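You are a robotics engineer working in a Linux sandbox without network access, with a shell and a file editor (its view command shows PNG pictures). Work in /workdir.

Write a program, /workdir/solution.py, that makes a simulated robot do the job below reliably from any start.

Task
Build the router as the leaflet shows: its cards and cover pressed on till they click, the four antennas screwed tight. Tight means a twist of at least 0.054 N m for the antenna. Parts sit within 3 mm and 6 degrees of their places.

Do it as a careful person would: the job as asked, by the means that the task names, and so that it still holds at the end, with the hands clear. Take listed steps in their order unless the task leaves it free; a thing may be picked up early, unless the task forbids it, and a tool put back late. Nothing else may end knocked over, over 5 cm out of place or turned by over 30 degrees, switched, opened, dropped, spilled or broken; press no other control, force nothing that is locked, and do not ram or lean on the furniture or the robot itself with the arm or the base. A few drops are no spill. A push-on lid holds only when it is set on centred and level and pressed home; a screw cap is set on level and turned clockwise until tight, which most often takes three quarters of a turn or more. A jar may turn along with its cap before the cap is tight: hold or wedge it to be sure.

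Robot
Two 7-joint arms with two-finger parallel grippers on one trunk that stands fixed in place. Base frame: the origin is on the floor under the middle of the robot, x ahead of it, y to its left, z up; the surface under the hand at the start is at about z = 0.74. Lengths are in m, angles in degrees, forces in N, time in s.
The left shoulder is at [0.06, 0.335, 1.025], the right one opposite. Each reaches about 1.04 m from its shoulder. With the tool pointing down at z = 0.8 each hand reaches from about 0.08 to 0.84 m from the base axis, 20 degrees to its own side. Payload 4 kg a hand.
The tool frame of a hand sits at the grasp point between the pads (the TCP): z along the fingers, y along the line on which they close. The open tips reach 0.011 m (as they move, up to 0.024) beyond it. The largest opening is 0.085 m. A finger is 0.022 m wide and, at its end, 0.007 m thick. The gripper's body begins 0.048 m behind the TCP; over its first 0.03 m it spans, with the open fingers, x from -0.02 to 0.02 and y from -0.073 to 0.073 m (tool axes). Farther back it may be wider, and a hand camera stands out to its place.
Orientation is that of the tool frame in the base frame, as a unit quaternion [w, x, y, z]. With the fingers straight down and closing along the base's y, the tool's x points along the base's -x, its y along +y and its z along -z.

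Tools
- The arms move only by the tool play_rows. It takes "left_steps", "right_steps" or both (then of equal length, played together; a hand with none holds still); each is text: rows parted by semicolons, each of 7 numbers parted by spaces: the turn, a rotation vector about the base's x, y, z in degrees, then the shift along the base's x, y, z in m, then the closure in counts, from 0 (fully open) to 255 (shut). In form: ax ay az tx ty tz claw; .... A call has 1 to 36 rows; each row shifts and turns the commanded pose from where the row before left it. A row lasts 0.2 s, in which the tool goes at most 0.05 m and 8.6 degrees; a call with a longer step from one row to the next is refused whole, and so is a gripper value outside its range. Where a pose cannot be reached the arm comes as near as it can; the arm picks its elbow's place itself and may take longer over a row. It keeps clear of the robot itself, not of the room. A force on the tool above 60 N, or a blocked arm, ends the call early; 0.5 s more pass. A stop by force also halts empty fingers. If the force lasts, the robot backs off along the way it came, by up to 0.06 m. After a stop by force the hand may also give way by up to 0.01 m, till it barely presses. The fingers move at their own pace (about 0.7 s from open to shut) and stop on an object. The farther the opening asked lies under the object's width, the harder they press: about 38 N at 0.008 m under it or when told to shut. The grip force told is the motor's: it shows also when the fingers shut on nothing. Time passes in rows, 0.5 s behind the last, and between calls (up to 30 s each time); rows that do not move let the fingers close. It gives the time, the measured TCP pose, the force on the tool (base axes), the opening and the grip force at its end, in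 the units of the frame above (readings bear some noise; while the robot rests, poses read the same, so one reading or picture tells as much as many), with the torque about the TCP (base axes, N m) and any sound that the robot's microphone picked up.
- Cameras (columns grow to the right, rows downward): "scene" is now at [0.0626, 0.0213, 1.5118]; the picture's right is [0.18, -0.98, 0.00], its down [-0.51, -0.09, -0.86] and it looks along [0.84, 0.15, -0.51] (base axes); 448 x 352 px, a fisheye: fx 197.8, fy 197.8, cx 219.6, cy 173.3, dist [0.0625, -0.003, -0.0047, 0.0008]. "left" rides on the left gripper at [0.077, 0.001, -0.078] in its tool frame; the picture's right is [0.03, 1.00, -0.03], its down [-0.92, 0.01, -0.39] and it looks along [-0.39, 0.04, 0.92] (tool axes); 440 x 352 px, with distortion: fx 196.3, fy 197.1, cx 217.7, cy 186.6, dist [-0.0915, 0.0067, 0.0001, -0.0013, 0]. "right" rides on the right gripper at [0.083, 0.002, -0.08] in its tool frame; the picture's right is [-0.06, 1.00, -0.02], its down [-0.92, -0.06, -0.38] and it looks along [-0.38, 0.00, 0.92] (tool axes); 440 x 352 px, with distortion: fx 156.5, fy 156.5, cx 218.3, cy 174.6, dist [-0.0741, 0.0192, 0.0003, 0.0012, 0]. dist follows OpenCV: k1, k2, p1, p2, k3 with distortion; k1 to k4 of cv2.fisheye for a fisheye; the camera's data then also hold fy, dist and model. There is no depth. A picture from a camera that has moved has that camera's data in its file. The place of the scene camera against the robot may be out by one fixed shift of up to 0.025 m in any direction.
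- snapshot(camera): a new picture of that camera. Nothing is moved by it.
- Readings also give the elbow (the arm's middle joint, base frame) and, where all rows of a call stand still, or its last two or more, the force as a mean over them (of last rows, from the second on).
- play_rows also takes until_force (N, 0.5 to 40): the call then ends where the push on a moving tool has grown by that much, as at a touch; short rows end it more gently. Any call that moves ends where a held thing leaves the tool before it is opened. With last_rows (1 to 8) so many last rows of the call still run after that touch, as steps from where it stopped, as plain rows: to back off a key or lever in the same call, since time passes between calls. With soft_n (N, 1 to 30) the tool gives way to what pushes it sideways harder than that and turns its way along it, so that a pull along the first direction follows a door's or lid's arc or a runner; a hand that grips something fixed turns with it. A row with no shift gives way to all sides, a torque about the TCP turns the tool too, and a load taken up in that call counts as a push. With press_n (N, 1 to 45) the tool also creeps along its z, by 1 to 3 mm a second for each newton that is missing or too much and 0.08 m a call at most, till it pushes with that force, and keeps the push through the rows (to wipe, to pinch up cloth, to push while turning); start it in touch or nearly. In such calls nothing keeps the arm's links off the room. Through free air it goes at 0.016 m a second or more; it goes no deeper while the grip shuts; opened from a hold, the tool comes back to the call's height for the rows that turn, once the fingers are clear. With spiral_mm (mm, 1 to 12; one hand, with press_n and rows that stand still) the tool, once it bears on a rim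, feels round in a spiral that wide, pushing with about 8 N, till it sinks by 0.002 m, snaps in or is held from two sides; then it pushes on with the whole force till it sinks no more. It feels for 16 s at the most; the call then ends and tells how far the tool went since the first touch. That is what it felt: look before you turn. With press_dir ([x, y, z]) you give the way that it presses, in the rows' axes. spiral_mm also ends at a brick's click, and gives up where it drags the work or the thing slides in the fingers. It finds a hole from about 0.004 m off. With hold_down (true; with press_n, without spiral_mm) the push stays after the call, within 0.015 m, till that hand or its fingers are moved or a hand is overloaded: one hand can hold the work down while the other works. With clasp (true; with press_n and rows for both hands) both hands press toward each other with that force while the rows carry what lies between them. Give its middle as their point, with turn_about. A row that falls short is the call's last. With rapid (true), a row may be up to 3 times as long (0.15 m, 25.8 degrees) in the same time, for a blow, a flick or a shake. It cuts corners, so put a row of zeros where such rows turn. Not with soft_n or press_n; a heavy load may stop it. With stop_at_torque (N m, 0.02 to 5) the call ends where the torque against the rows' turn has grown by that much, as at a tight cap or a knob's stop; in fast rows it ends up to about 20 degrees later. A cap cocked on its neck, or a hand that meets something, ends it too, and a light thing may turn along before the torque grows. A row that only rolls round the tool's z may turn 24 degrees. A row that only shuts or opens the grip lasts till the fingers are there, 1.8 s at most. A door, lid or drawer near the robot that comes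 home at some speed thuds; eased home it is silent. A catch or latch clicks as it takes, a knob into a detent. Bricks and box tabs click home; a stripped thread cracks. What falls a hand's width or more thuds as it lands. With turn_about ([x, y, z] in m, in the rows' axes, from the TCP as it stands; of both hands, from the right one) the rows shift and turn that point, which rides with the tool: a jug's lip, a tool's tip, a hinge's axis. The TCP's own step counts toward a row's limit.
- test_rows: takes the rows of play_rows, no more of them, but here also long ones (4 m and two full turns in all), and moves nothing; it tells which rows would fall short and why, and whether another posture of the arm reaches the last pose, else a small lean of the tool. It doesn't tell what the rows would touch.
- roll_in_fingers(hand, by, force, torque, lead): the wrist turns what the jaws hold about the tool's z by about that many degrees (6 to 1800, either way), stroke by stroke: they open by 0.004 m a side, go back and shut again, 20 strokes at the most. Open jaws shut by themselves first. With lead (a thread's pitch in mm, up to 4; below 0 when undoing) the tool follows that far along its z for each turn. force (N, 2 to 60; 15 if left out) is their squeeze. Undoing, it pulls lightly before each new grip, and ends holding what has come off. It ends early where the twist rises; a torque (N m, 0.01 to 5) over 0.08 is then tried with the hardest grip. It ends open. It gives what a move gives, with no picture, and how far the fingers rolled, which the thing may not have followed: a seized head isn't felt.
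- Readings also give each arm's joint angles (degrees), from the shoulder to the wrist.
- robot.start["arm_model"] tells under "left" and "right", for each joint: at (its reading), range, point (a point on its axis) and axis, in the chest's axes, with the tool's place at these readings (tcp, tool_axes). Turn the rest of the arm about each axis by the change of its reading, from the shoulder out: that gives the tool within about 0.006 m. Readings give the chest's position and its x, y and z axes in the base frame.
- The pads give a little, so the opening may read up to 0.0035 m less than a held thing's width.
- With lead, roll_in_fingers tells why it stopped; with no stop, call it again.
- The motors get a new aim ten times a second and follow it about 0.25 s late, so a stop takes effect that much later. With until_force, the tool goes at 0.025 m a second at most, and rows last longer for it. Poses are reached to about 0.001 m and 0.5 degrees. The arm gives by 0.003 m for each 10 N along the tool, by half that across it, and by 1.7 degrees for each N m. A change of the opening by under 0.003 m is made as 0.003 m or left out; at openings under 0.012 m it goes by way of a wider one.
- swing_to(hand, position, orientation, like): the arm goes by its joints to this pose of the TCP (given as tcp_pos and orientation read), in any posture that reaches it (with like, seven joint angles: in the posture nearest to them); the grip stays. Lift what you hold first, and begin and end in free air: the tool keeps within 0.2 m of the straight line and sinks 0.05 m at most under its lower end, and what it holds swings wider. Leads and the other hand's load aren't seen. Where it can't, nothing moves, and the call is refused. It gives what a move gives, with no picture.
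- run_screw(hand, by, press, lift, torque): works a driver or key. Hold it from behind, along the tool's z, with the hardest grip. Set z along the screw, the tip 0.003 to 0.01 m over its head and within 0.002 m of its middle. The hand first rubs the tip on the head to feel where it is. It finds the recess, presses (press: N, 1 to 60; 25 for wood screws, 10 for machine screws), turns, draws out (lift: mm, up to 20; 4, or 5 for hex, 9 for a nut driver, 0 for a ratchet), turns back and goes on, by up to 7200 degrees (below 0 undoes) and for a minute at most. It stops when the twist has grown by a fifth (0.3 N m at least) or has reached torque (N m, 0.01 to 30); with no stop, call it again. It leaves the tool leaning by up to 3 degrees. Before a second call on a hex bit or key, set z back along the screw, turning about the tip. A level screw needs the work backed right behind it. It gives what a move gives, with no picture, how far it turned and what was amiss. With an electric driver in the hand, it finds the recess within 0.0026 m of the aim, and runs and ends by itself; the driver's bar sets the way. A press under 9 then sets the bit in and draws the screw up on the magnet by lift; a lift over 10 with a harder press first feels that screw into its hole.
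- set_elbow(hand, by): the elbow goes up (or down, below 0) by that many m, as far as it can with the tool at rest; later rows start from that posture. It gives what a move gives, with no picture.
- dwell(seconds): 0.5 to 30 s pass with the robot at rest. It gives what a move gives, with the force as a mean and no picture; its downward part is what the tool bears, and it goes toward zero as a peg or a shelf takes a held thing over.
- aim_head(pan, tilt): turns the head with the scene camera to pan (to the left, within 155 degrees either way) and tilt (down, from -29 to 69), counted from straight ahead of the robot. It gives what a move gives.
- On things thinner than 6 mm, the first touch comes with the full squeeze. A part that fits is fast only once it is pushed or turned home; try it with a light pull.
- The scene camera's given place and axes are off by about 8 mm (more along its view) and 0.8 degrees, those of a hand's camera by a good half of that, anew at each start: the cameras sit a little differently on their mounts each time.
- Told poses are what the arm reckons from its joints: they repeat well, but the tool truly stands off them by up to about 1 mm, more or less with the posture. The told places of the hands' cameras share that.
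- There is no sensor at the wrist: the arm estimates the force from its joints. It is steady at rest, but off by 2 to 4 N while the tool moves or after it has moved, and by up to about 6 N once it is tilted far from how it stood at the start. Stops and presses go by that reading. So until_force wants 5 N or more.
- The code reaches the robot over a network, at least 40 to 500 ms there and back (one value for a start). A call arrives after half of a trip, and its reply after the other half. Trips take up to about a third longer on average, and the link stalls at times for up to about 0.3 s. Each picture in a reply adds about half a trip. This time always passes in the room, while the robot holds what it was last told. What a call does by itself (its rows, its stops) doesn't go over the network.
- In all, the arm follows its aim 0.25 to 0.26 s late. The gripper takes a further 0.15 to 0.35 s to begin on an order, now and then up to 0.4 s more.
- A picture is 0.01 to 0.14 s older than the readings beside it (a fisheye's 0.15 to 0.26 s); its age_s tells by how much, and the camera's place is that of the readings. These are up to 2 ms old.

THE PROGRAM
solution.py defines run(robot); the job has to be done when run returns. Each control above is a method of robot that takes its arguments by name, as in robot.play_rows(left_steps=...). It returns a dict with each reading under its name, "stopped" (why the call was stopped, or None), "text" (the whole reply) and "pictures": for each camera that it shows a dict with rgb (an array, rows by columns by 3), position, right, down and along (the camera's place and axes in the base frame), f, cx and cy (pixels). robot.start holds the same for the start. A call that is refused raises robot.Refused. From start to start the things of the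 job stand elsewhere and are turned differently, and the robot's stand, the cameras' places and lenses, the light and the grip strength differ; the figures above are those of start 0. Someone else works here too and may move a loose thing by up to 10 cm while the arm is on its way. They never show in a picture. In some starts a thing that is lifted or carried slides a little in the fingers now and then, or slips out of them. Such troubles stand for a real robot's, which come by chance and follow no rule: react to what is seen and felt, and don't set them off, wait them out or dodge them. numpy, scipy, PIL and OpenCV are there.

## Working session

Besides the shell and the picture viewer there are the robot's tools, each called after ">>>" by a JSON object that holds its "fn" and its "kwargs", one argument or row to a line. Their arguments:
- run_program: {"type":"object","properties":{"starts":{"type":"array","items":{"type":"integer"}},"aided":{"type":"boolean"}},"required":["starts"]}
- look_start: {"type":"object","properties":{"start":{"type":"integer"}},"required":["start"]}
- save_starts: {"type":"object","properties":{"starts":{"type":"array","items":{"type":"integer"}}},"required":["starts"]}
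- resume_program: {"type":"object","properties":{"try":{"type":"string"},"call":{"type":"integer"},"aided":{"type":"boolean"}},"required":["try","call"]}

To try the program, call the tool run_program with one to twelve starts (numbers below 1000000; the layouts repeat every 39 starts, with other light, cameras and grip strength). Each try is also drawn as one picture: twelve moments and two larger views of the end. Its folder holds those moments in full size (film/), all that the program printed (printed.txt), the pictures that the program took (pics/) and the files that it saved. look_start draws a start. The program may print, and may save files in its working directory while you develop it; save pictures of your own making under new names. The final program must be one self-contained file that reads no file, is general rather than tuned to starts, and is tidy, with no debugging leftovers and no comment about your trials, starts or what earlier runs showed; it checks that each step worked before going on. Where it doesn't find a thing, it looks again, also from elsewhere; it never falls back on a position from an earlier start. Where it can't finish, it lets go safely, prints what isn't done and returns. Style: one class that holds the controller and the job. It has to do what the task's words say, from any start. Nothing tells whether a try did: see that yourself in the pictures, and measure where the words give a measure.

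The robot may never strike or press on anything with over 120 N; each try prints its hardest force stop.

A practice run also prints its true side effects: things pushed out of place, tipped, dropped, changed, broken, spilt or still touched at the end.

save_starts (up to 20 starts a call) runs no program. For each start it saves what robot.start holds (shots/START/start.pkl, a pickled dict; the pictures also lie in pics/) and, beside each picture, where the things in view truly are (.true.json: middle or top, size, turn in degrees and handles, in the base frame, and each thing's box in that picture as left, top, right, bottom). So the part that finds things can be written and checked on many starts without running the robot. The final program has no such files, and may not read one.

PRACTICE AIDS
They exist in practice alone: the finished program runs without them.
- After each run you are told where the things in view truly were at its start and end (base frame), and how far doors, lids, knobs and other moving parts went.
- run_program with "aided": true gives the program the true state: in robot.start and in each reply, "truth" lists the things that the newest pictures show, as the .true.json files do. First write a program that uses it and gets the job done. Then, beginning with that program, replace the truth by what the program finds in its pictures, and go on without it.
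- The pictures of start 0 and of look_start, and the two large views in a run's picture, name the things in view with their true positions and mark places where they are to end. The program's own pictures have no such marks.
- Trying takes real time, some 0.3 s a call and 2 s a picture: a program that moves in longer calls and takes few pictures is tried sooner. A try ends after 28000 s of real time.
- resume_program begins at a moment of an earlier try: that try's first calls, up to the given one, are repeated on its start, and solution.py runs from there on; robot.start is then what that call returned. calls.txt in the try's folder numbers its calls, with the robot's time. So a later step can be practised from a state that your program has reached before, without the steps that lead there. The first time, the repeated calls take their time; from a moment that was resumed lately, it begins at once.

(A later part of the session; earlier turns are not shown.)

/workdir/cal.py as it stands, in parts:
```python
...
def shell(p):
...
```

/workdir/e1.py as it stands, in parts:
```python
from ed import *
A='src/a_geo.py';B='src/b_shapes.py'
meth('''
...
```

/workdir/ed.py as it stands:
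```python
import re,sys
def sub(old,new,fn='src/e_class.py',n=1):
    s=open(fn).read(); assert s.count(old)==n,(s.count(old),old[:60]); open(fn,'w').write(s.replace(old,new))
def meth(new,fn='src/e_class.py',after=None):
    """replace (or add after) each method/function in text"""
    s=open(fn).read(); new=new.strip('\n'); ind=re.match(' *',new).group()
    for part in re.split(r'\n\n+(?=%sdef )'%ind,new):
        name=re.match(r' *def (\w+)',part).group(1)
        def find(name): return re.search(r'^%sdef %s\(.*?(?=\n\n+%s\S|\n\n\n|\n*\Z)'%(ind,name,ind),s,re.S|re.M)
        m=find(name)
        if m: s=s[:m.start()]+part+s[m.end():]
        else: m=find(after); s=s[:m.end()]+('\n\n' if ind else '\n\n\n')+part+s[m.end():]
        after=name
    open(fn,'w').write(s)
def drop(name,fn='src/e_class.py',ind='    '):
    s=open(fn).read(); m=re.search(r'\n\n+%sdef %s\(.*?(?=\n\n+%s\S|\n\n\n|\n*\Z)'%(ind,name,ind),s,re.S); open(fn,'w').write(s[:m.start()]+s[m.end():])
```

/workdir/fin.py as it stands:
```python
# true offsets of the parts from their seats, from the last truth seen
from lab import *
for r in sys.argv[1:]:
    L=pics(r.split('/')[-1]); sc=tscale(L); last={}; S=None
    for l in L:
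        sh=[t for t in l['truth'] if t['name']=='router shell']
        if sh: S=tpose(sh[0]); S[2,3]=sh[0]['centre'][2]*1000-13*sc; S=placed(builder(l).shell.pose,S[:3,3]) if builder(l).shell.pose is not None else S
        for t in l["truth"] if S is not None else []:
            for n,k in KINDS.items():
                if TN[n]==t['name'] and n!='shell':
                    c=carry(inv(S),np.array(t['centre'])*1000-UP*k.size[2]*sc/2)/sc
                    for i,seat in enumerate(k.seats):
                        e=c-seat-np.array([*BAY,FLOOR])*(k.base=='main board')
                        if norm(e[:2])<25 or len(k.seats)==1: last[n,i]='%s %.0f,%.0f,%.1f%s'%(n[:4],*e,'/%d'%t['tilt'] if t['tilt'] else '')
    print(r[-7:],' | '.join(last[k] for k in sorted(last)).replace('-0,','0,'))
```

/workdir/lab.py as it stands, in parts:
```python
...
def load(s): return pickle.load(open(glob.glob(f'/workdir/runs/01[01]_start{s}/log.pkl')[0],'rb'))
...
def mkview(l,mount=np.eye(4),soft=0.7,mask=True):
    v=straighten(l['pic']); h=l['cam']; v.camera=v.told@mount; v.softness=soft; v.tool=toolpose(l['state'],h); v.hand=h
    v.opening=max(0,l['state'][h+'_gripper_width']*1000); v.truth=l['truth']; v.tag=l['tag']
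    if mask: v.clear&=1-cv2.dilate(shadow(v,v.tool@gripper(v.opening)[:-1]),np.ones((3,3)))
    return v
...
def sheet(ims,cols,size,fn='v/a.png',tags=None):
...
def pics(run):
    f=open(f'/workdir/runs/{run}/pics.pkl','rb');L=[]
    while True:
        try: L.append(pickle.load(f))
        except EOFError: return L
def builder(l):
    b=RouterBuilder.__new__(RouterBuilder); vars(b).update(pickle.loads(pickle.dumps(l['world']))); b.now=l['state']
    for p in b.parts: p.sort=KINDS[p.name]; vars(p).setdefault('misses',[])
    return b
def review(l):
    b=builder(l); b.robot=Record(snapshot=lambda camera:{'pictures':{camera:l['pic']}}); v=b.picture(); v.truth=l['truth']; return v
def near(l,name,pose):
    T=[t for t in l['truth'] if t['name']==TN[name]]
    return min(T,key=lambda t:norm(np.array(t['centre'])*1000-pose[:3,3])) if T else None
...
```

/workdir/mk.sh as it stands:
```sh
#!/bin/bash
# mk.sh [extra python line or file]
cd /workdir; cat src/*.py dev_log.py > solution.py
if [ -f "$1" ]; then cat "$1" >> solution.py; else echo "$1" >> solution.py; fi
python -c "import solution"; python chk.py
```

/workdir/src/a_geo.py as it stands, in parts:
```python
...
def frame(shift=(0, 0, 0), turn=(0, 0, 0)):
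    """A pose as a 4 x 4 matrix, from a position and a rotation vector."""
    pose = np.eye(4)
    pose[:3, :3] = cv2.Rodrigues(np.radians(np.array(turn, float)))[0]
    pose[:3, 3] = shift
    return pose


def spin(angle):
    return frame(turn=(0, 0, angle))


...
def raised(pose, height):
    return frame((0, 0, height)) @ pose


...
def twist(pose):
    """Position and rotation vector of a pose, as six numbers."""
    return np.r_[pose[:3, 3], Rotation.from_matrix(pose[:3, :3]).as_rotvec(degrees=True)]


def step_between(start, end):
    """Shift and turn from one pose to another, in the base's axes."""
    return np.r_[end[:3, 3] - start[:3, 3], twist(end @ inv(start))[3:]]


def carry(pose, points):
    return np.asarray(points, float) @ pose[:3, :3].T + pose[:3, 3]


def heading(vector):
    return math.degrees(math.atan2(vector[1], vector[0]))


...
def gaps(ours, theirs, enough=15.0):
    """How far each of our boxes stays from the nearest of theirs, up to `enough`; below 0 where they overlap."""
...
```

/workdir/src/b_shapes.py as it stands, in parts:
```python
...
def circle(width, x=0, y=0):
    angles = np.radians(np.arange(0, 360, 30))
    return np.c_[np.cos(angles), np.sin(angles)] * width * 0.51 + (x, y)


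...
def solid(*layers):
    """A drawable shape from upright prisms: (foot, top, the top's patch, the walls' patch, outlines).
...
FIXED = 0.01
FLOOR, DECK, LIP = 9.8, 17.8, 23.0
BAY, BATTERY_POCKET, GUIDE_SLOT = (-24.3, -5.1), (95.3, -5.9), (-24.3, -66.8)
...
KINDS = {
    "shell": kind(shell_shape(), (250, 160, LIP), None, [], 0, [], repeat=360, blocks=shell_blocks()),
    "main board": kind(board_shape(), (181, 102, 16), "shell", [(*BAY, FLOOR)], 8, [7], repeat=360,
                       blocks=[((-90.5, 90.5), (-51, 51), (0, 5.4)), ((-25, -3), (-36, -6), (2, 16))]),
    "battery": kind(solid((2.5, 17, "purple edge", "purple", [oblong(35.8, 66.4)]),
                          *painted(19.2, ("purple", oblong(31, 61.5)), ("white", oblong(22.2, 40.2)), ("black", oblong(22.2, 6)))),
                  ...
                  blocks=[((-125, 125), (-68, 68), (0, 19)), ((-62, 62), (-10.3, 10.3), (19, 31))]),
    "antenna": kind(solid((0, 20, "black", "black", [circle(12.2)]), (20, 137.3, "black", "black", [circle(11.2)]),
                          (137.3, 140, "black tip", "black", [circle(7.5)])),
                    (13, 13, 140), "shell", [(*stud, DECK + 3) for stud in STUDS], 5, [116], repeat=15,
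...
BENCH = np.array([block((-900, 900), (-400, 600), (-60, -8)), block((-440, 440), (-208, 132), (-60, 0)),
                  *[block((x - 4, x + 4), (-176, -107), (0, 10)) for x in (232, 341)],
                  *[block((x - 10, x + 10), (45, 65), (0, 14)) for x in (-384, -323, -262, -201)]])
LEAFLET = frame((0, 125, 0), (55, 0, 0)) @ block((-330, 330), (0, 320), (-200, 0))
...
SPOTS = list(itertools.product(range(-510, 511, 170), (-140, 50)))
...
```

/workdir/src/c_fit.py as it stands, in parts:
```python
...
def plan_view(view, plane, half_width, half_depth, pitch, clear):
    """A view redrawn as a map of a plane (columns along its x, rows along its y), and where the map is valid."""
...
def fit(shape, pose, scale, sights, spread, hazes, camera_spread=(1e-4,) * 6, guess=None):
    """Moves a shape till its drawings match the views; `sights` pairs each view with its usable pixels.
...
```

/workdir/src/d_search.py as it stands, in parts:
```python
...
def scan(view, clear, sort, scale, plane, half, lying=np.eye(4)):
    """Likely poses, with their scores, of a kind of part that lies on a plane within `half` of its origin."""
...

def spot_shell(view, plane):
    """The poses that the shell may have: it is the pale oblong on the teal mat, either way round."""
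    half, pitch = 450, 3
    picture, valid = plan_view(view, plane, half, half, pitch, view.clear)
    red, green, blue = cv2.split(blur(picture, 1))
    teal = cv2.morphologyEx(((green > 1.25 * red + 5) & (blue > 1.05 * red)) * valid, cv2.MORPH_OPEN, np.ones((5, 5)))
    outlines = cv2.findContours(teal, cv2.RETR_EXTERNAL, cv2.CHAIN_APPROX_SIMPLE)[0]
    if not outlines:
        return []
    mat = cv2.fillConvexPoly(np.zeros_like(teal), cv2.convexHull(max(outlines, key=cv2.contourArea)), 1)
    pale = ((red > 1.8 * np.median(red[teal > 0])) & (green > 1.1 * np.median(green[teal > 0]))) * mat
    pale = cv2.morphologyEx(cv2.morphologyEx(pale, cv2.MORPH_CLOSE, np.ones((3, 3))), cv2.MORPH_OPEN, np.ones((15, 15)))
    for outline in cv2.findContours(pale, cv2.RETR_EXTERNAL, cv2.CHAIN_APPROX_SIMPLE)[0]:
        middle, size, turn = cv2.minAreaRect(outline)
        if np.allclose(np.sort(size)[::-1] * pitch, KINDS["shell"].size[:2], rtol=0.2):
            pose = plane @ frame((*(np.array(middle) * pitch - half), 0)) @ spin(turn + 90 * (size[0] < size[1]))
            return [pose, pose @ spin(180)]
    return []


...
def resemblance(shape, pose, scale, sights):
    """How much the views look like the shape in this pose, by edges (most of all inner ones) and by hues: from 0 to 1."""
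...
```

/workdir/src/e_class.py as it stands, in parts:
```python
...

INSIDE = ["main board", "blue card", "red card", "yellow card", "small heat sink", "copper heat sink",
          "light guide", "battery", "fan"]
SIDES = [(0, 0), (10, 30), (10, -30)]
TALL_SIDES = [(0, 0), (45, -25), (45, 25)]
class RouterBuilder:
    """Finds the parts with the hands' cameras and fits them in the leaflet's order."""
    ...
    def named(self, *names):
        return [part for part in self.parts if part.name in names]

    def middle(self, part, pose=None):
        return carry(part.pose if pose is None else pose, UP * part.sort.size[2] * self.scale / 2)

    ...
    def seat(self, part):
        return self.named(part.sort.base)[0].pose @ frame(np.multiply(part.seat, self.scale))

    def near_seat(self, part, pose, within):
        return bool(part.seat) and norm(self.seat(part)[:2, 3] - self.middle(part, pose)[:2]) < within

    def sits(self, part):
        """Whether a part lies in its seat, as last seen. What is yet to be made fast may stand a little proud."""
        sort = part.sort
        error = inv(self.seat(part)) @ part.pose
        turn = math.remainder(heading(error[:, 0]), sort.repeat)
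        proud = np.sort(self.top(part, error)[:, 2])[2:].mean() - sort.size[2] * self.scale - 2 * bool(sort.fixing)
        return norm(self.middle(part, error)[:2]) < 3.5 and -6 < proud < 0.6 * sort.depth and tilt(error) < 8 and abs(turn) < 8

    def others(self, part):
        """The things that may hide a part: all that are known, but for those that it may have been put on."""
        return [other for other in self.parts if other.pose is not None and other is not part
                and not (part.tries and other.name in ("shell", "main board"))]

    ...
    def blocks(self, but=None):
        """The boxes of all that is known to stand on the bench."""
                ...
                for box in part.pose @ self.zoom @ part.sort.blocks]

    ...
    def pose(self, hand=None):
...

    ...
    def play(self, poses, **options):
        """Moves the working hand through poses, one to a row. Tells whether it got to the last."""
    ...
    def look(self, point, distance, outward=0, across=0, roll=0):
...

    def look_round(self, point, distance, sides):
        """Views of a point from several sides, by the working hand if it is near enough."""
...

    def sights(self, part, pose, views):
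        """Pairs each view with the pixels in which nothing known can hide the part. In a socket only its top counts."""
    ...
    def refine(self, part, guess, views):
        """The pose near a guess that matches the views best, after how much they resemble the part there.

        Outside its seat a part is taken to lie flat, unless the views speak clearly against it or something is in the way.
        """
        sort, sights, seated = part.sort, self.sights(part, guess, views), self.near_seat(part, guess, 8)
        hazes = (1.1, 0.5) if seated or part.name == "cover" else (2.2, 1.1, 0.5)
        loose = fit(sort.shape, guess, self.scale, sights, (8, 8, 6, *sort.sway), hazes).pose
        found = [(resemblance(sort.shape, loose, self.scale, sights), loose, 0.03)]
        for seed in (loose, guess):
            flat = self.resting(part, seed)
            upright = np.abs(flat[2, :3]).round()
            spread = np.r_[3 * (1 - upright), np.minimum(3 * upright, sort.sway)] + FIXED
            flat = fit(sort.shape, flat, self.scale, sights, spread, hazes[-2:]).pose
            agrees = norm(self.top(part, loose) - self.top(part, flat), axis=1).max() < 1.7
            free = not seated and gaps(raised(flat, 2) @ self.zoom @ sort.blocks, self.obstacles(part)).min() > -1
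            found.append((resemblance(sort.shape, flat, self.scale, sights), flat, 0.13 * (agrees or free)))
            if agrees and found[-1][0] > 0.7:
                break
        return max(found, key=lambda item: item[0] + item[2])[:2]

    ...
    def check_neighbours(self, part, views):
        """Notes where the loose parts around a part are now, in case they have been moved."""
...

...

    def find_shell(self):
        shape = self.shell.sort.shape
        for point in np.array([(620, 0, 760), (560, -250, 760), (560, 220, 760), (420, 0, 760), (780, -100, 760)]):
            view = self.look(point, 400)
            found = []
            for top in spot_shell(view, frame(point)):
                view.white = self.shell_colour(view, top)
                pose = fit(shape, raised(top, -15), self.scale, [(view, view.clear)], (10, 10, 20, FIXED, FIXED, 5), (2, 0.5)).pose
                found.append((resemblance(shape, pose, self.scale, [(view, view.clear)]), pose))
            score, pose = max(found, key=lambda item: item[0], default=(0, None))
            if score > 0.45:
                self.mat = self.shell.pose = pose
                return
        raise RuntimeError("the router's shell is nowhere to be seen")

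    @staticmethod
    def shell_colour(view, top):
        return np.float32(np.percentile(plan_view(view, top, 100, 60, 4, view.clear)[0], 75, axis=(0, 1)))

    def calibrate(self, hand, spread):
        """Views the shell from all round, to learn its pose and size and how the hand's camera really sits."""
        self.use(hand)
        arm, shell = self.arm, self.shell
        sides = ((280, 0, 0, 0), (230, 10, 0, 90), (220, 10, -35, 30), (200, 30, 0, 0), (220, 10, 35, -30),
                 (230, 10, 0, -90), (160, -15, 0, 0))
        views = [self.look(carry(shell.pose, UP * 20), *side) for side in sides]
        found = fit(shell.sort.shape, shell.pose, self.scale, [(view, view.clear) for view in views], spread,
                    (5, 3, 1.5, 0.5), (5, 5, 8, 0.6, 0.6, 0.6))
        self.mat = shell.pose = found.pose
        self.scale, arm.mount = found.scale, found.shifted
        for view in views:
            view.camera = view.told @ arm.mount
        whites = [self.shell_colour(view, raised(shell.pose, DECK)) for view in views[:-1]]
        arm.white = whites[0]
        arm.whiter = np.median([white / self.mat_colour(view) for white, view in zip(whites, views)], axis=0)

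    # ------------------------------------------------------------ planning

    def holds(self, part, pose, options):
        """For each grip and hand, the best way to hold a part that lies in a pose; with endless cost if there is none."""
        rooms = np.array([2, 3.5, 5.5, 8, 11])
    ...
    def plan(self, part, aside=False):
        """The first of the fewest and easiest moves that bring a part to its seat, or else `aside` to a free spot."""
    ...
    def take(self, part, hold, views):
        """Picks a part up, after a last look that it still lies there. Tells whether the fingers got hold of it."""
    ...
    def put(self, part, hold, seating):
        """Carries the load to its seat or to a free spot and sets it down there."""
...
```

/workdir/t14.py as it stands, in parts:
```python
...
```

```bash
cd /workdir && sed -n '/=== install copper/,/=== install light/p' runs/018_start8/moves.txt | grep -v "play_\|line_up\|refine copper heat sink 0.[0-3]" | cut -c1-165 | sed 's/copper heat sink//' | head -48; python t14.py 018_start8:87,88,89,90,97,98,99,102:-86,-31,20:50
```

```text
[269 p82 t514] === install  wall 726
[275 p85 t522] refine  0.81 3 [ 713. -178.  756.] err [-1.6 -0.1 -0.9] yaw -0.6 tilt 0.0/0
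[275 p85 t522] sits  False [256.19  60.67 -11.27] 0.0 -69.4
[275 p85 t522] plan  right cost 0.9 w 34 open 51 lean 0 -> right cost 1.1 w 34 open 51 lean 0  True
[277 p86 t525] refine  0.74 4 [ 713. -178.  756.] err [-1.6 -0.  -0.9] yaw -0.6 tilt 0.0/0
[281 p86 t533] feel [ 0.34 -0.27 -0.18 -0.03  0.11 -0.  ]
[283 p86 t536] take  True 34.0 [ 24.  64.  36.  46. -32.  76.  26.]
[285 p87 t539] check_load [-0.  0.  0.  0.  0. -0.] None pre err [-0.6  0.5 -1. ] yaw 0.7 tilt 0.2/0 post err [-0.6  0.5 -1. ] yaw 0.7 tilt 0.2/0
[285 p87 t539] check_base [-6.43 -0.11  0.71] err [-2.7  6.8 -1.5] yaw 0.4 tilt 0.0/0
[288 p87 t546] feel [ 0.38 -0.13  2.77  0.21 -0.08 -0.29]
[289 p87 t562] lower True
[297 p90 t571] refine  0.56 3 [629.  71. 766.] err [-5.   1.4 -2.9] yaw -0.2 tilt 1.4/0
[297 p90 t571] refine  0.56 3 [629.  71. 766.] err [-5.   1.3 -2.9] yaw -0.2 tilt 1.2/0
[297 p90 t571] refine  0.44 3 [629.  80. 761.] err [-6.2  9.6 -7.8] yaw 0.4 tilt 12.0/0
[297 p90 t571] pick_out  0.56
[297 p90 t571] check_base [-0.59 -3.05 -0.5 ] err [-2.8  9.2 -1.5] yaw -0.1 tilt 0.0/0
[297 p90 t571] sits  False [ 8.57 -4.23 -1.2 ] 1.4 -0.2
[297 p90 t571] plan  right cost 1.1 w 34 open 51 lean 1 -> right cost 1.1 w 34 open 51 lean 0  True
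[299 p91 t590] refine  0.49 4 [628.  82. 767.] err [-5.8 12.1 -1.7] yaw 0.3 tilt 0.0/0
[299 p91 t590] take  False 51.1 [ 40.  69.  27.  31. -26.  85.  67.]
[305 p94 t598] refine  0.47 3 [628.  78. 763.] err [-5.6  7.3 -5. ] yaw -0.1 tilt 4.6/0
[305 p94 t598] check_base [-1.26  0.49 -0.1 ] err [-2.4 10.4 -1.5] yaw -0.2 tilt 0.0/0
[305 p94 t598] sits  False [ 3.31 -4.74 -3.34] 4.6 0.0
[305 p94 t598] plan  left cost 1.9 w 34 open 47 lean 5 -> left cost 1.8 w 34 open 51 lean 10  True
[307 p94 t608]     swing r {}  {} F [0.4, -0.3, -0.3] M [-0.1, 0.0, -0.17] [ 399.7 -420.2 1050. ] w 0.0851 0.1
[309 p95 t612] refine  0.60 4 [629.  74. 767.] err [-4.7  4.3 -1.6] yaw -0.1 tilt 0.0/0
[314 p95 t622] feel [ 0.38 -0.42  0.22  0.1  -0.17 -0.31]
[316 p95 t626] take  True 34.0 [  4.  56. -35.  68.  23.  59.  51.]
[318 p96 t628] check_load [ 0.  0.  0. -0. -0.  0.] None pre err [-0.5  3.1 -2. ] yaw -0.3 tilt 0.2/1 post err [-0.5  3.1 -2. ] yaw -0.3 tilt 0.2/1
[318 p96 t628] check_base [0.18 0.81 0.03] err [-1.6 10.3 -1.5] yaw -0.1 tilt 0.0/0
[324 p96 t640] feel [ 0.43  0.35  2.5  -0.22  0.15 -0.13]
[325 p96 t657] lower False
[327 p97 t659] check_load [ 0. -0. -0. -0.  0.  0.] None pre err [-0.5  3.9 -1.6] yaw -0.5 tilt 0.5/1 post err [-0.5  3.9 -1.6] yaw -0.5 tilt 0.5/1
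[327 p97 t659] check_base [ 0.28  0.23 -0.05] err [-2.4  9.1 -1.5] yaw -0.2 tilt 0.0/0
[333 p97 t672] feel [ 2.43  0.08  2.29  0.19  0.02 -0.8 ]
[334 p97 t688] lower True
[342 p100 t698] refine  0.81 3 [636.  76. 767.] err [-0.5  2.9 -1.6] yaw -0.3 tilt 0.0/0
[342 p100 t698] check_base [ 0.28  2.69 -0.16] err [-0.7  8.  -1.5] yaw -0.4 tilt 0.0/0
[342 p100 t698] sits  False [ 5.31 -0.75 -0.02] 0.0 0.1
[342 p100 t698] plan  left cost 1.1 w 34 open 51 lean 0 -> left cost 1.2 w 34 open 51 lean 0  True
[344 p101 t703] refine  0.81 4 [636.  74. 767.] err [-0.5  1.2 -1.6] yaw -0.2 tilt 0.0/0
[348 p101 t711] feel [-0.16  0.22 -0.74 -0.07 -0.25  0.13]
[350 p101 t715] take  True 34.0 [ 10.  59. -33.  59.  30.  69.  46.]
[352 p102 t716] check_load [ 0. -0.  0. -0. -0.  0.] None pre err [ 0.   1.  -1.4] yaw -0.0 tilt 0.2/0 post err [ 0.   1.  -1.4] yaw -0.0 tilt 0.2/0
[352 p102 t716] check_base [ 4.94 -1.41  0.22] err [-1.7  2.9 -1.5] yaw -0.1 tilt 0.0/0
[358 p102 t729] feel [ 0.25 -0.34  2.71  0.01 -0.24  0.11]
[359 p102 t740] lower True
[367 p105 t750] refine  0.84 3 [633.  71. 767.] err [-0.9 -0.6 -1.6] yaw -0.8 tilt 0.0/0
```

View /workdir/v/a.png

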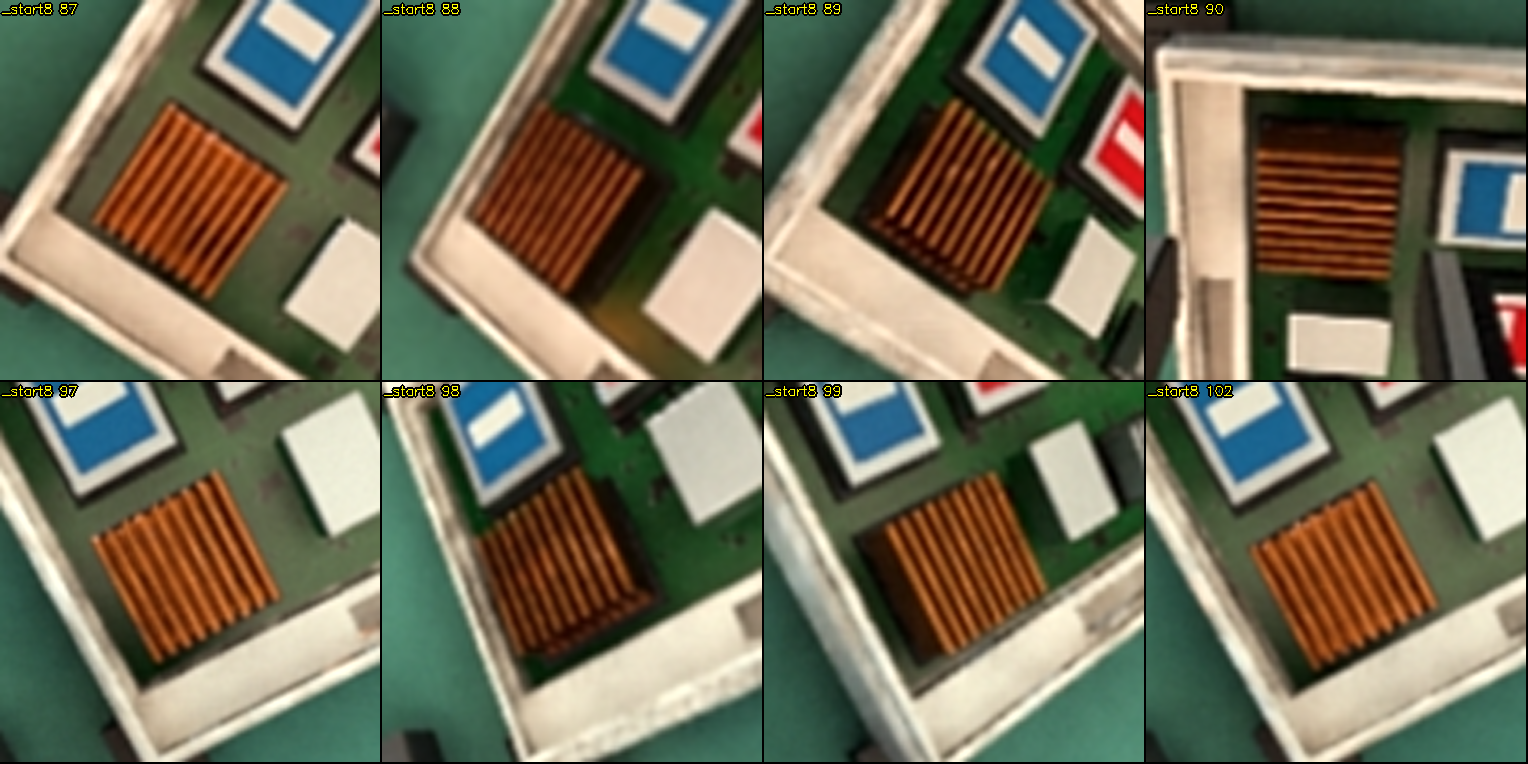

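```bash
cd /workdir && cat > t28.py <<'E'
from lab import *
import collections
D=collections.defaultdict(list)
for run in ['018_start%d'%s for s in (3,8,14,15,16,17,18)]:
    L=pics(run); anchor=None; lines=open(f'runs/{run}/moves.txt').read().split('\n'); tr=[]
    for i,line in enumerate(lines):
        m=re.match(r'\[\d+ p(\d+) t\d+\] check_load',line)
        if not m: continue
        l=L[int(m[1])-1]; b=builder(l); p=b.load.part; base=b.named(p.sort.base)[0]
        if base.name!='shell' and anchor is None: anchor=base.pose
        tb,tp=near(l,base.name,base.pose),near(l,p.name,p.pose)
        if not tb or not tp: continue
        after=builder(L[int(m[1])]).named(base.name)[0].pose
        rel=lambda P:b.mat[:3,:3].T@((b.middle(base,P)-np.array(tb['centre'])*1000)-(b.middle(p)-np.array(tp['centre'])*1000))
        A=b.mat if base.name=='shell' else anchor
        D[p.name].append([rel(P)[:2] for P in (base.pose,after,A,b.mat if base.name=='shell' else b.seat(base))])
        if base.name=='shell': tr.append((*np.round(np.array(tb['centre'][:2])*1000).astype(int).tolist(),int(tb['yaw'])))
    print(run,list(dict.fromkeys(tr)))
for n,v in D.items():
    v=np.array(v); print('%-16s'%n,len(v),'rms before/after/anchor/seat',np.sqrt((v**2).sum(2).mean(0)),'med',np.median(norm(v,axis=2),0),'mean after',v[:,1].mean(0),'anchor',v[:,2].mean(0))
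E
python t28.py
```

```text
018_start3 [(606, -7, -88), (607, -7, -88)]
018_start8 [(672, -7, -86), (671, -7, -86), (672, -8, -86), (673, -7, -86)]
018_start14 [(713, 113, -87), (713, 112, -87), (714, 113, -87), (714, 112, -87), (715, 112, -87)]
018_start15 [(635, 148, -85), (636, 149, -85), (637, 149, -85), (637, 147, -85), (638, 147, -85), (638, 148, -85)]
018_start16 [(629, 36, -87), (628, 35, -87), (629, 35, -87), (630, 35, -87), (630, 34, -87)]
018_start17 [(673, -29, -96), (674, -29, -96), (674, -30, -96), (675, -30, -96)]
018_start18 [(700, -35, -95), (700, -36, -95), (701, -36, -95)]
main board       9 rms before/after/anchor/seat [1.75 1.66 1.67 1.67] med [1.6  1.74 1.6  1.6 ] mean after [-0.18  1.41] anchor [-0.24  1.44]
blue card        7 rms before/after/anchor/seat [1.17 1.57 1.17 1.41] med [0.85 1.19 0.85 1.3 ] mean after [ 0.05 -1.27] anchor [ 0.18 -0.88]
red card         8 rms before/after/anchor/seat [1.64 1.18 1.41 1.8 ] med [1.47 1.14 1.32 1.51] mean after [ 0.01 -0.95] anchor [ 0.19 -0.47]
yellow card      7 rms before/after/anchor/seat [1.81 1.85 2.16 1.21] med [1.54 1.37 2.06 1.29] mean after [-0.52 -1.37] anchor [ 0.3  -1.75]
small heat sink  16 rms before/after/anchor/seat [2.17 1.64 2.96 2.2 ] med [1.46 1.09 2.51 2.27] mean after [-0.26 -0.92] anchor [ 0.44 -1.97]
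copper heat sink 15 rms before/after/anchor/seat [3.52 3.27 3.15 2.17] med [1.51 1.46 2.68 2.06] mean after [-1.06 -1.03] anchor [ 0.7  -1.98]
light guide      3 rms before/after/anchor/seat [0.94 1.03 1.02 1.02] med [1.09 0.87 0.94 0.94] mean after [0.67 0.33] anchor [-0.38 -0.12]
battery          7 rms before/after/anchor/seat [0.72 0.82 1.09 1.09] med [0.38 0.83 0.97 0.97] mean after [-0.14  0.34] anchor [0.25 0.27]
fan              10 rms before/after/anchor/seat [1.39 0.9  1.84 1.06] med [1.36 0.78 1.69 0.87] mean after [-0.01 -0.51] anchor [ 0.26 -1.57]
cover            7 rms before/after/anchor/seat [1.68 1.19 1.61 1.61] med [1.3  0.94 1.38 1.38] mean after [ 0.19 -0.42] anchor [ 0.37 -0.45]
antenna          28 rms before/after/anchor/seat [1.1  1.82 1.66 1.66] med [0.82 1.8  1.59 1.59] mean after [-0.26  1.49] anchor [-0.86 -0.86]
```

```bash
cd /workdir && grep "height" runs/018_start18/moves.txt runs/018_start3/moves.txt | cut -c15-120 | head -21; cat > t29.py <<'E'
from lab import *
ims=[];tags=[]
for run,ns in (('018_start18',None),):
    L=pics(run); N=[int(m[1]) for l in open(f'runs/{run}/moves.txt') if (m:=re.match(r'\[\d+ p(\d+) t\d+\] height',l))]
    for n in (N[1],N[2],N[-1]):
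        b=builder(L[n-1]); p=[p for p in b.named('antenna') if p.seat and not p.done]; p=min(p,key=lambda p:p.seat[0]); views=[review(l) for l in L[n-2:n]]
        f=fit(p.sort.shape, p.pose, b.scale, b.sights(p, p.pose, views), (2, 2, 4, 1, 1), (1.1, 0.5))
        for m in f.matches: ims.append(np.vstack([m.rgb,(m.rgb-m.rest)*(0.5+0.5*m.usable[...,None])])*1.4); tags.append(n)
sheet(ims,6,(260,420),tags=tags)
E
python t29.py
```

```text
18/moves.txt:[505 p139 t1063] height 20.83 [-116.0] err [ 0.1  0.  -0.5] yaw 5.9 tilt 0.0/0
18/moves.txt:[549 p141 t1179] height 18.5 [57.0] err [0.1 1.  0.2] yaw -2.1 tilt 0.0/0
18/moves.txt:[573 p143 t1242] height 21.06 [57.0] err [0.1 1.  2.8] yaw -2.1 tilt 0.0/0
18/moves.txt:[597 p145 t1305] height 22.44 [57.0] err [1.1 1.  4.2] yaw -2.1 tilt 0.0/0
18/moves.txt:[621 p147 t1369] height 22.0 [57.0] err [1.1 1.  3.7] yaw -2.1 tilt 0.0/0
18/moves.txt:[655 p157 t1430] height 20.47 [128.0] err [-0.3 -0.3 -0.8] yaw 1.4 tilt 0.0/0
18/moves.txt:[709 p159 t1560] height 17.91 [-168.0] err [-0.3 -0.3 -0.4] yaw -2.6 tilt 0.0/0
18/moves.txt:[737 p161 t1621] height 18.03 [-168.0] err [-0.3 -0.3 -0.3] yaw -2.6 tilt 0.0/0
18/moves.txt:[775 p171 t1692] height 20.74 [-150.0] err [-0.6 -0.3 -0.6] yaw -5.2 tilt 0.0/0
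18/moves.txt:[835 p173 t1823] height 18.11 [22.0] err [-0.6 -0.3 -0.2] yaw 2.8 tilt 0.0/0
18/moves.txt:[863 p175 t1881] height 18.3 [22.0] err [-0.6 -0.3  0. ] yaw 2.8 tilt 0.0/0
18/moves.txt:[897 p185 t1942] height 20.44 [94.0] err [ 0.3  0.2 -0.8] yaw 5.7 tilt 0.0/0
18/moves.txt:[957 p187 t2072] height 21.65 [-93.0] err [ 0.3 -0.8  3.4] yaw -2.3 tilt 0.0/0
18/moves.txt:[985 p189 t2132] height 22.09 [-93.0] err [ 0.3 -1.8  3.8] yaw -2.3 tilt 0.0/0
18/moves.txt:[1013 p191 t2190] height 22.27 [-93.0] err [ 0.3 -1.8  4. ] yaw -2.3 tilt 0.0/0
18/moves.txt:[1041 p193 t2248] height 22.14 [-93.0] err [ 1.3 -1.8  3.9] yaw -2.3 tilt 0.0/0
3/moves.txt:[469 p135 t958] height 20.93 [-115.0] err [-0.6 -0.1 -0.6] yaw -1.3 tilt 0.0/0
3/moves.txt:[501 p137 t1062] height 19.64 [3.0] err [ 0.4 -0.1  0.2] yaw 0.7 tilt 0.0/0
3/moves.txt:[521 p139 t1122] height 24.56 [3.0] err [0.4 0.9 4.9] yaw 0.7 tilt 0.0/0
3/moves.txt:[541 p141 t1182] height 23.53 [3.0] err [0.4 0.9 3.9] yaw 0.7 tilt 0.0/0
3/moves.txt:[561 p143 t1243] height 23.45 [3.0] err [0.4 0.9 3.8] yaw 0.7 tilt 0.0/0
```

View /workdir/v/a.png

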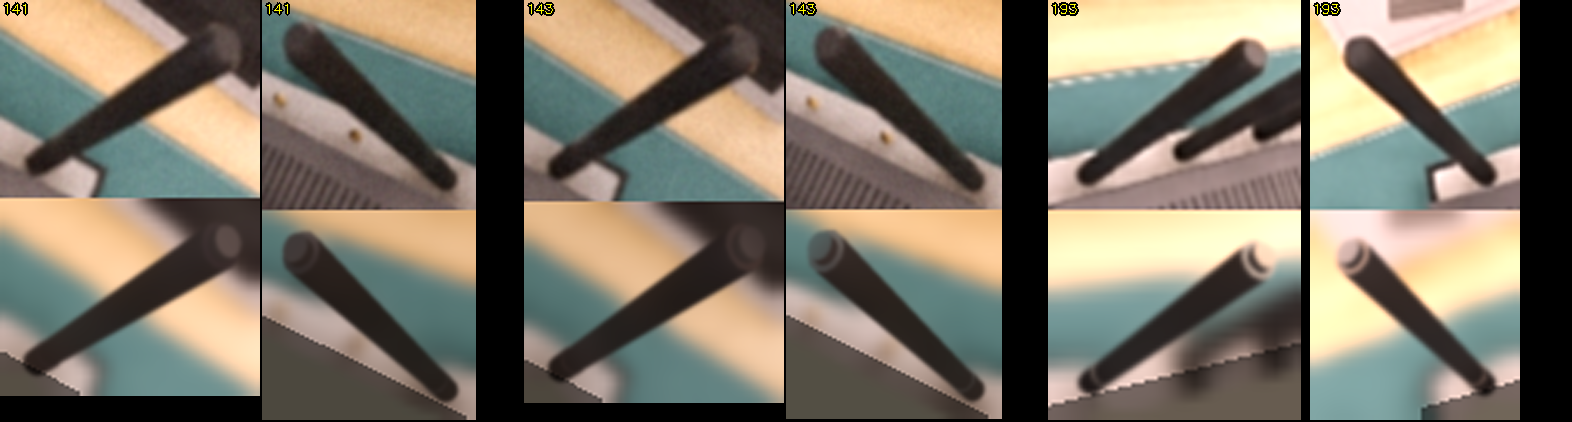

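```bash
cd /workdir && cat > t30.py <<'E'
from lab import *
from multiprocessing import Pool
def shp(a,b,c): return solid((0, 20, "black 0", "black", [circle(12.2)]), (20, a, "black 0", "black", [circle(11.2)]),*([(a, b, "black 0", "black", [circle(c)])] if b else []))
SH=[shp(137.3,140,7.5),shp(138.3,0,0),solid((0, 20, "black 0", "black", [circle(12.2)]), (20, 138.3, "black tip", "black", [circle(11.2)]))]
def job(run):
    L=pics(run); out=[]
    for line in open(f'runs/{run}/moves.txt'):
        if '=== install ant' in line: out.append([])
        if m:=re.match(r'\[\d+ p(\d+) t\d+\] height',line):
            n=int(m[1]); b=builder(L[n-1]); p=min([p for p in b.named('antenna') if p.seat],key=lambda p:p.seat[0]); views=[review(l) for l in L[n-2:n]]
            out[-1].append([(fit(s, raised(p.pose,-1.5), b.scale, b.sights(p, p.pose, views), (2, 2, 4, 1, 1), (1.1, 0.5,0.3)).pose[2,3]-b.shell.pose[2,3])/b.scale for s in SH])
    return [o[:3] for o in out]
if __name__=='__main__':
  with Pool(2) as pool: H=np.array(sum(pool.map(job,['018_start%d'%s for s in (3,8,14,15,16,17,18)]),[]))
  for k in range(len(SH)):
    h=H[...,k]; P=lambda x:np.percentile(x,[0,10,50,90,100])
    print('before',P(h[:,0]),'after',P(h[:,2]),'drop',P(h[:,0]-h[:,1]),'again',P(h[:,1]-h[:,2]))
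E
python t30.py
```

```text
before [20.19 20.39 21.25 21.91 23.84] after [17.42 17.75 18.23 19.06 19.98] drop [1.58 2.29 2.99 3.46 4.89] again [-0.48 -0.31  0.01  0.27  0.61]
before [19.58 19.75 20.67 21.46 23.36] after [16.83 17.12 17.79 18.49 19.41] drop [1.52 2.22 3.05 3.53 5.02] again [-0.61 -0.27 -0.08  0.3   0.49]
before [19.98 20.12 21.06 21.72 26.46] after [17.33 17.56 18.14 18.98 19.76] drop [0.74 2.29 3.03 3.4  7.92] again [-0.68 -0.34 -0.04  0.3   0.44]
```

```bash
cd /workdir && python - <<'E'
from ed import *
sub('''solid((0, 20, "black", "black", [circle(12.2)]), (20, 137.3, "black", "black", [circle(11.2)]),
                          (137.3, 140, "black tip", "black", [circle(7.5)])),''','''solid((0, 20, "black 0", "black", [circle(12.2)]), (20, 137.3, "black 0", "black", [circle(11.2)]),
                          (137.3, 140, "black 0", "black", [circle(7.5)])),''','src/b_shapes.py')
sub("[(*BAY, FLOOR)], 8,","[(*BAY, FLOOR + 0.5)], 7.5,",'src/b_shapes.py')
E
cat > t31.py <<'E'
from lab import *
from multiprocessing import Pool
K=KINDS['shell']
def one(l):
    v=mkview(l); T=[t for t in l['truth'] or [] if t['name']=='router shell']
    v.white=np.float32(np.percentile(v.rgb[v.clear>0],95,axis=0)); t0=time.time()
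    leads=scan(v,v.clear,K,0.96,frame((620,0,745)),300); out=[]
    for s,g in leads[:2]:
        for turn in (0,180):
            v.white=RouterBuilder.shell_colour(v,raised(g,DECK))
            p=fit(K.shape,g@spin(turn),0.96,[(v,v.clear)],(10,10,20,FIXED,FIXED,5),(3,1.5,0.5)).pose
            out.append((resemblance(K.shape,p,0.96,[(v,v.clear)]),p))
    s,p=max(out,key=lambda o:o[0])
    return '%s %s %s yaw %.0f'%(np.array([l[0] for l in leads[:2]]),np.array([o[0] for o in out]),p[:3,3].round(),heading(p[:,0]))
def job(r):
    l=pickle.load(open(f'runs/{r}/pics.pkl','rb')) if isinstance(r,str) else [l for l in load(r) if l['cam']=='right'][0]
    return f'{r} '+one(l)
if __name__=='__main__':
  with Pool(2) as pool: print('\n'.join(pool.map(job,['018_start%d'%s for s in (13,3,8,14,15,16,17,18)]+['015_start%d'%s for s in (0,1,5)]+[2,4,6,7,9,10,11,12])))
E
time python t31.py
```

```text
018_start13 [0.59 0.25] [0.71 0.49 0.3  0.15] [672. -39. 770.] yaw -88
018_start3 [0.7  0.31] [0.73 0.5  0.1  0.06] [606.  -5. 753.] yaw -88
018_start8 [0.7  0.33] [0.72 0.52 0.14 0.16] [666.  -8. 737.] yaw -86
018_start14 [0.63 0.29] [0.59 0.38 0.14 0.09] [709. 116. 746.] yaw -87
018_start15 [0.69 0.31] [0.61 0.41 0.29 0.17] [631. 148. 763.] yaw -85
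018_start16 [0.65 0.27] [0.76 0.53 0.13 0.13] [623.  41. 733.] yaw -87
018_start17 [0.78 0.24] [0.83 0.6  0.04 0.1 ] [669. -29. 742.] yaw -96
018_start18 [0.69 0.36] [0.6  0.37 0.13 0.14] [701. -30. 755.] yaw -95
015_start0 [0.59 0.2 ] [0.68 0.42 0.   0.06] [688.  54. 736.] yaw -93
015_start1 [0.55 0.47] [0.71 0.44 0.07 0.04] [611.  45. 770.] yaw -88
015_start5 [0.71 0.25] [0.78 0.47 0.03 0.04] [563.  67. 758.] yaw -84
2 [0.72 0.36] [0.79 0.6  0.1  0.08] [638. -46. 747.] yaw -92
4 [0.73 0.35] [0.75 0.54 0.04 0.04] [612.  45. 735.] yaw -86
6 [0.66 0.25] [0.71 0.49 0.06 0.09] [615. -18. 739.] yaw -85
7 [0.69 0.29] [0.79 0.58 0.04 0.05] [620. -50. 737.] yaw -88
9 [0.68 0.24] [0.77 0.41 0.03 0.03] [599.  57. 740.] yaw -87
10 [0.61 0.26] [0.66 0.49 0.12 0.07] [633. -17. 736.] yaw -89
11 [0.76 0.33] [0.8  0.52 0.12 0.1 ] [606.  87. 752.] yaw -84
12 [0.68 0.28] [0.72 0.48 0.11 0.08] [660.   4. 750.] yaw -93
real	0m29.702s
user	0m55.621s
sys	0m0.478s
```

```bash
cd /workdir && python - <<'E'
from ed import *
drop('spot_shell','src/d_search.py','')
meth('''
    def find_shell(self):
        sort = self.shell.sort
        for point in np.array([(620, 0, 745), (560, -250, 745), (560, 220, 745), (420, 0, 745), (780, -100, 745)]):
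            view = self.look(point, 415)
            view.white = np.float32(np.percentile(view.rgb[view.clear > 0], 95, axis=0))
            sights, found = [(view, view.clear)], [(0, None)]
            for (_, guess), turn in itertools.product(scan(view, view.clear, sort, self.scale, frame(point), 300)[:2], (0, 180)):
                view.white = self.shell_colour(view, guess)
                pose = fit(sort.shape, guess @ spin(turn), self.scale, sights, (10, 10, 20, FIXED, FIXED, 5), (3, 1.5, 0.5)).pose
                found.append((resemblance(sort.shape, pose, self.scale, sights), pose))
            score, pose = max(found, key=lambda item: item[0])
            if score > 0.45:
                self.mat = self.shell.pose = pose
                return
        raise RuntimeError("the router's shell is nowhere to be seen")

    def check_base(self, part, views):
        """Measures anew what a part is to sit on, since that has some play. Each view may move it by 1 mm at most."""
        base = self.named(part.sort.base)[0]
        spread = (1, 1, FIXED, FIXED, FIXED, 0.4)
        seen = fit(base.sort.shape, base.pose, self.scale, self.sights(base, base.pose, views), spread, (1.1, 0.5)).pose
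        step = twist(inv(base.pose) @ seen)
        step /= max(norm(step / spread) / len(views), 1)
        base.pose = base.pose @ frame(step[:3], step[3:])

    def pick_out(self, part, looks, faces):
        """The best sighting of a part, as (score, pose), in sets of views given with their points."""
        def vacant(pose):
            return all(norm((self.middle(part, pose) - self.middle(twin))[:2]) > 12
                       for twin in self.others(part) if twin.name == part.name)

        leads = [(*lead, views) for point, views in looks for lead in self.leads(part, point, views, faces) if vacant(lead[1])]
        tried, found = [], [(0, None)]
        for _, guess, views in sorted(leads, key=lambda lead: -lead[0] * self.trust(part, lead[1])):
            if len(tried) < 4 + faces and all(norm(step_between(guess, other)) > 15 for other in tried):
                tried.append(guess)
                score, pose = self.refine(part, guess, views)
                found.append((score * vacant(pose), pose))
        return max(found, key=lambda item: item[0])

    def find(self, parts, spots):
        """Looks for parts at some spots of the bench, and for those that aren't there all over it."""
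        tall, distance = parts[0].name == "antenna", 225 + 0.45 * parts[-1].sort.size.max()
        areas = [spots] + [[spot] for spot in sorted(SPOTS, key=lambda spot: math.dist(spot, spots[0]))]
        for fair, area in itertools.product((0.47, 0.3), areas):
            points = carry(self.mat, [(*spot, 70 * tall) for spot in area])
            looks = [(point, self.look_round(point, distance, TALL_SIDES if tall else SIDES[:2])) for point in points]
            for (faces, good), part in itertools.product(((1, 0.7), (1, fair), (4, fair)), parts):
                if part.pose is None:
                    score, pose = self.pick_out(part, looks, faces)
                    part.pose = pose if score > good else None
            parts = [part for part in parts if part.pose is None]
            if not parts:
                return
        raise RuntimeError(f"the {parts[0].name} is nowhere to be seen")

    def locate(self, part):
        """Measures a part's pose from close by, searching for it if it isn't where it was. Gives the views."""
        for _ in range(8):
            point, tall = self.middle(part), part.name == "antenna"
            views = self.look_round(point, 130 + 0.7 * part.sort.size.max(), TALL_SIDES if tall else SIDES)
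            score, pose = self.refine(part, part.pose, views)
            if score < (0.55 if self.near_seat(part, pose, 8) else 0.66):
                score, pose = max((score + 0.02, pose), self.pick_out(part, [(point, views)], 4), key=lambda item: item[0])
            if score < 0.53 * 0.8 ** min(len(part.ghosts), 3):
                part.ghosts.append(point)
                part.pose = None
                self.find([part], [carry(inv(self.mat), point)[:2]])
                continue
            part.pose = pose
            if norm(self.middle(part) - point) < 30:
                self.check_neighbours(part, views)
                return views
        raise RuntimeError(f"the {part.name} can't be made out")

    def height(self, part):
        """How high a standing antenna's foot is, measured the same way each time."""
        sights = self.sights(part, part.pose, self.look_round(self.middle(part), 190, TALL_SIDES[1:]))
        return fit(part.sort.shape, raised(part.pose, -1.5), self.scale, sights, (2, 2, 4, 1, 1), (1.1, 0.5, 0.3)).pose[2, 3]

    def move(self, part, plan, views):
        if plan.cost < math.inf and self.take(part, plan.first, views):
            part.tries, part.ghosts, self.clicked = part.tries + 1, [], False
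            self.put(part, plan.last, plan.seating)
        else:
            part.ghosts.append(self.middle(part))
''')
meth('''
    def trust(self, part, pose):
        """What a sighting is worth: less if it lies inside something else, or where the part was sought in vain."""
        solids = np.array(self.blocks(part) + [*self.mat @ self.zoom @ BENCH[:2], self.mat @ frame((0, 22, 0)) @ LEAFLET])
        at_home = part.seat and norm((pose - self.seat(part))[:3, 3]) < 9
        sunk = not at_home and gaps(pose @ self.zoom @ part.sort.blocks, solids).min() < -4
        return 0.7 ** sunk * 0.85 ** sum(norm(self.middle(part, pose) - spot) < 15 for spot in part.ghosts)
''',after='resting')
sub('''        return max(found, key=lambda item: item[0] + item[2])[:2]''','''        score, pose, _ = max(found, key=lambda item: item[0] + item[2])
        return score * self.trust(part, pose), pose''')
sub('''    def shell_colour(view, top):
        return np.float32(np.percentile(plan_view(view, top, 100''','''    def shell_colour(view, pose):
        return np.float32(np.percentile(plan_view(view, raised(pose, DECK), 100''')
sub("self.shell_colour(view, raised(shell.pose, DECK))","self.shell_colour(view, shell.pose)")
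sub("proud < 0.6 * sort.depth","proud < min(0.7 * sort.depth, 3.3)")
E
./mk.sh "GO_ON=True"; for s in 3 8 14 15 16 17 18; do sed -n '/=== install battery/,/=== install fan/p' runs/018_start$s/moves.txt | sed -n '/sits battery True/,$p' | python -c "
import sys,re
o=[]
for l in sys.stdin:
    b=re.findall(r'\[(.*?)\]',l)
    if 'sits' in l or 'feel' in l: o.append(b[1].split()[2])
    if 'press_n' in l or 'until' in l: o.append(b[-1].split()[2]+'/'+b[-3].split()[-1])
print($s,o)"; done; python fin.py runs/018_start{3,8,14,15,16,17,18} | grep -o "start.. \?\|batt[^|]*\|ligh[^|]*\|cove[^|]*" | tr '\n' ' '
```

```text
3 ['2.48', '802.2/1.5', '800.8/1.3', '0.72', '800.6/10.4', '800.6/19.8', '800.5/29.3', '800.5/40.3']
8 ['2.55', '808.4/1.1', '1.49', '807.1/9.6', '806.9/19.9', '806.9/30.8', '806.8/40.4']
14 ['2.13', '809.5/0.1', '809.3/1.2', '2.1', '808.5/9.4', '808.4/19.9', '808.4/29.6', '808.2/39.7']
15 ['2.46', '803.7/0.5', '803.7/0.5', '2.52', '802.6/9.6', '801.4/20.0', '801.3/29.7', '801.3/40.2']
16 ['3.64', '791.9/2.8', '791.9/2.7', '3.39', '791.5/9.6', '789.7/20.2', '789.6/30.6', '789.6/39.5']
17 ['3.21', '792.4/2.2', '792.1/1.9', '2.93', '790.6/8.6', '790.3/19.9', '790.2/31.0', '790.3/39.8']
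18 ['2.86', '795.2/2.0', '795.1/2.1', '2.84', '794.3/9.4', '793.2/20.6', '793.1/30.4', '793.1/40.1']
start3  batt -1,1,-0.0  cove 0,0,0.4  ligh 0,0,0.5  start8  batt -1,2,0.0  cove 0,1,0.7  ligh 0,1,0.6  start14  batt -1,0,0.1  cove 0,0,-0.3  ligh -1,1,-0.4  start15  batt -1,1,0.9  cove 0,0,1.1  ligh 0,2,0.3  start16  batt -1,2,0.0  cove -1,1,0.7  ligh 0,2,0.6  start17  batt -1,0,-0.1  cove 0,0,0.3  ligh 0,1,0.4  start18  batt 0,2,0.8  cove 0,0,0.8  ligh 0,1,0.2  
```

```bash
cd /workdir && for r in runs/015_start* runs/018_start*; do python sm.py -a $r | grep -o "snap[0-9]*" | tr -d 'snap' | tr '\n' ' '; echo -n "| "; done; echo; grep -h "heard" runs/018_start*/moves.txt | grep -o "'heard': '[^']*'" | sort | uniq -c; grep -B3 -A1 "snap" runs/018_start8/moves.txt | head -12 | cut -c1-230
```

```text
38 32 26 26 | 32 26 38 26 | 38 26 26 32 | 38 32 38 | 38 26 38 38 | 32 32 26 26 | | 38 26 26 32 | 38 26 45 26 | 26 26 26 26 | 26 26 26 32 | 32 26 32 26 | 38 38 32 38 | 32 32 32 32 | 
     28 'heard': 'snap'
[142 p50 t298]     play_ r {'until_force': 6} stopped in row 13 (right hand): the force on the tool changed by as much as was asked; the {} F [-0.5, -0.8, 1.8] M [-0.05, 0.06, -0.12] [687.8  80.7 801.9] w 0.0 35.4
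[142 p50 t298] feel [ 0.2  -0.16  1.26 -0.26 -0.02 -0.04]
[143 p50 t300]     play_ r {'press_n': 26, 'press_dir': [0, 0, -1]}  {} F [-7.9, -6.0, 24.9] M [-0.22, 0.36, -0.05] [688.5  81.5 801.5] w 0.0 33.7
[144 p50 t302]     play_ r {'press_n': 32, 'press_dir': [0, 0, -1]}  {'heard': 'snap'} F [-10.4, -7.4, 31.9] M [-0.32, 0.54, -0.07] [688.7  81.5 800.3] w 0.0 34.4
[145 p50 t303] press blue card True
--
[175 p58 t355]     play_ r {'until_force': 6} stopped in row 6 (right hand): the force on the tool changed by as much as was asked; the  {} F [1.0, -1.1, 2.7] M [0.16, 0.24, 0.05] [688.4  36.1 801.4] w 0.0 33.7
[175 p58 t355] feel [-0.86 -0.75  1.78 -0.27  0.29  0.11]
[176 p58 t357]     play_ r {'press_n': 26, 'press_dir': [0, 0, -1]}  {} F [-6.9, -6.6, 25.6] M [-0.06, 0.54, 0.0] [689.2  36.4 800.3] w 0.0 33.6
[177 p58 t359]     play_ r {'press_n': 32, 'press_dir': [0, 0, -1]}  {'heard': 'snap'} F [-9.6, -7.8, 32.3] M [-0.17, 0.64, 0.05] [689.   36.2 799.5] w 0.0 33.9
[178 p58 t360] press red card True
--
```

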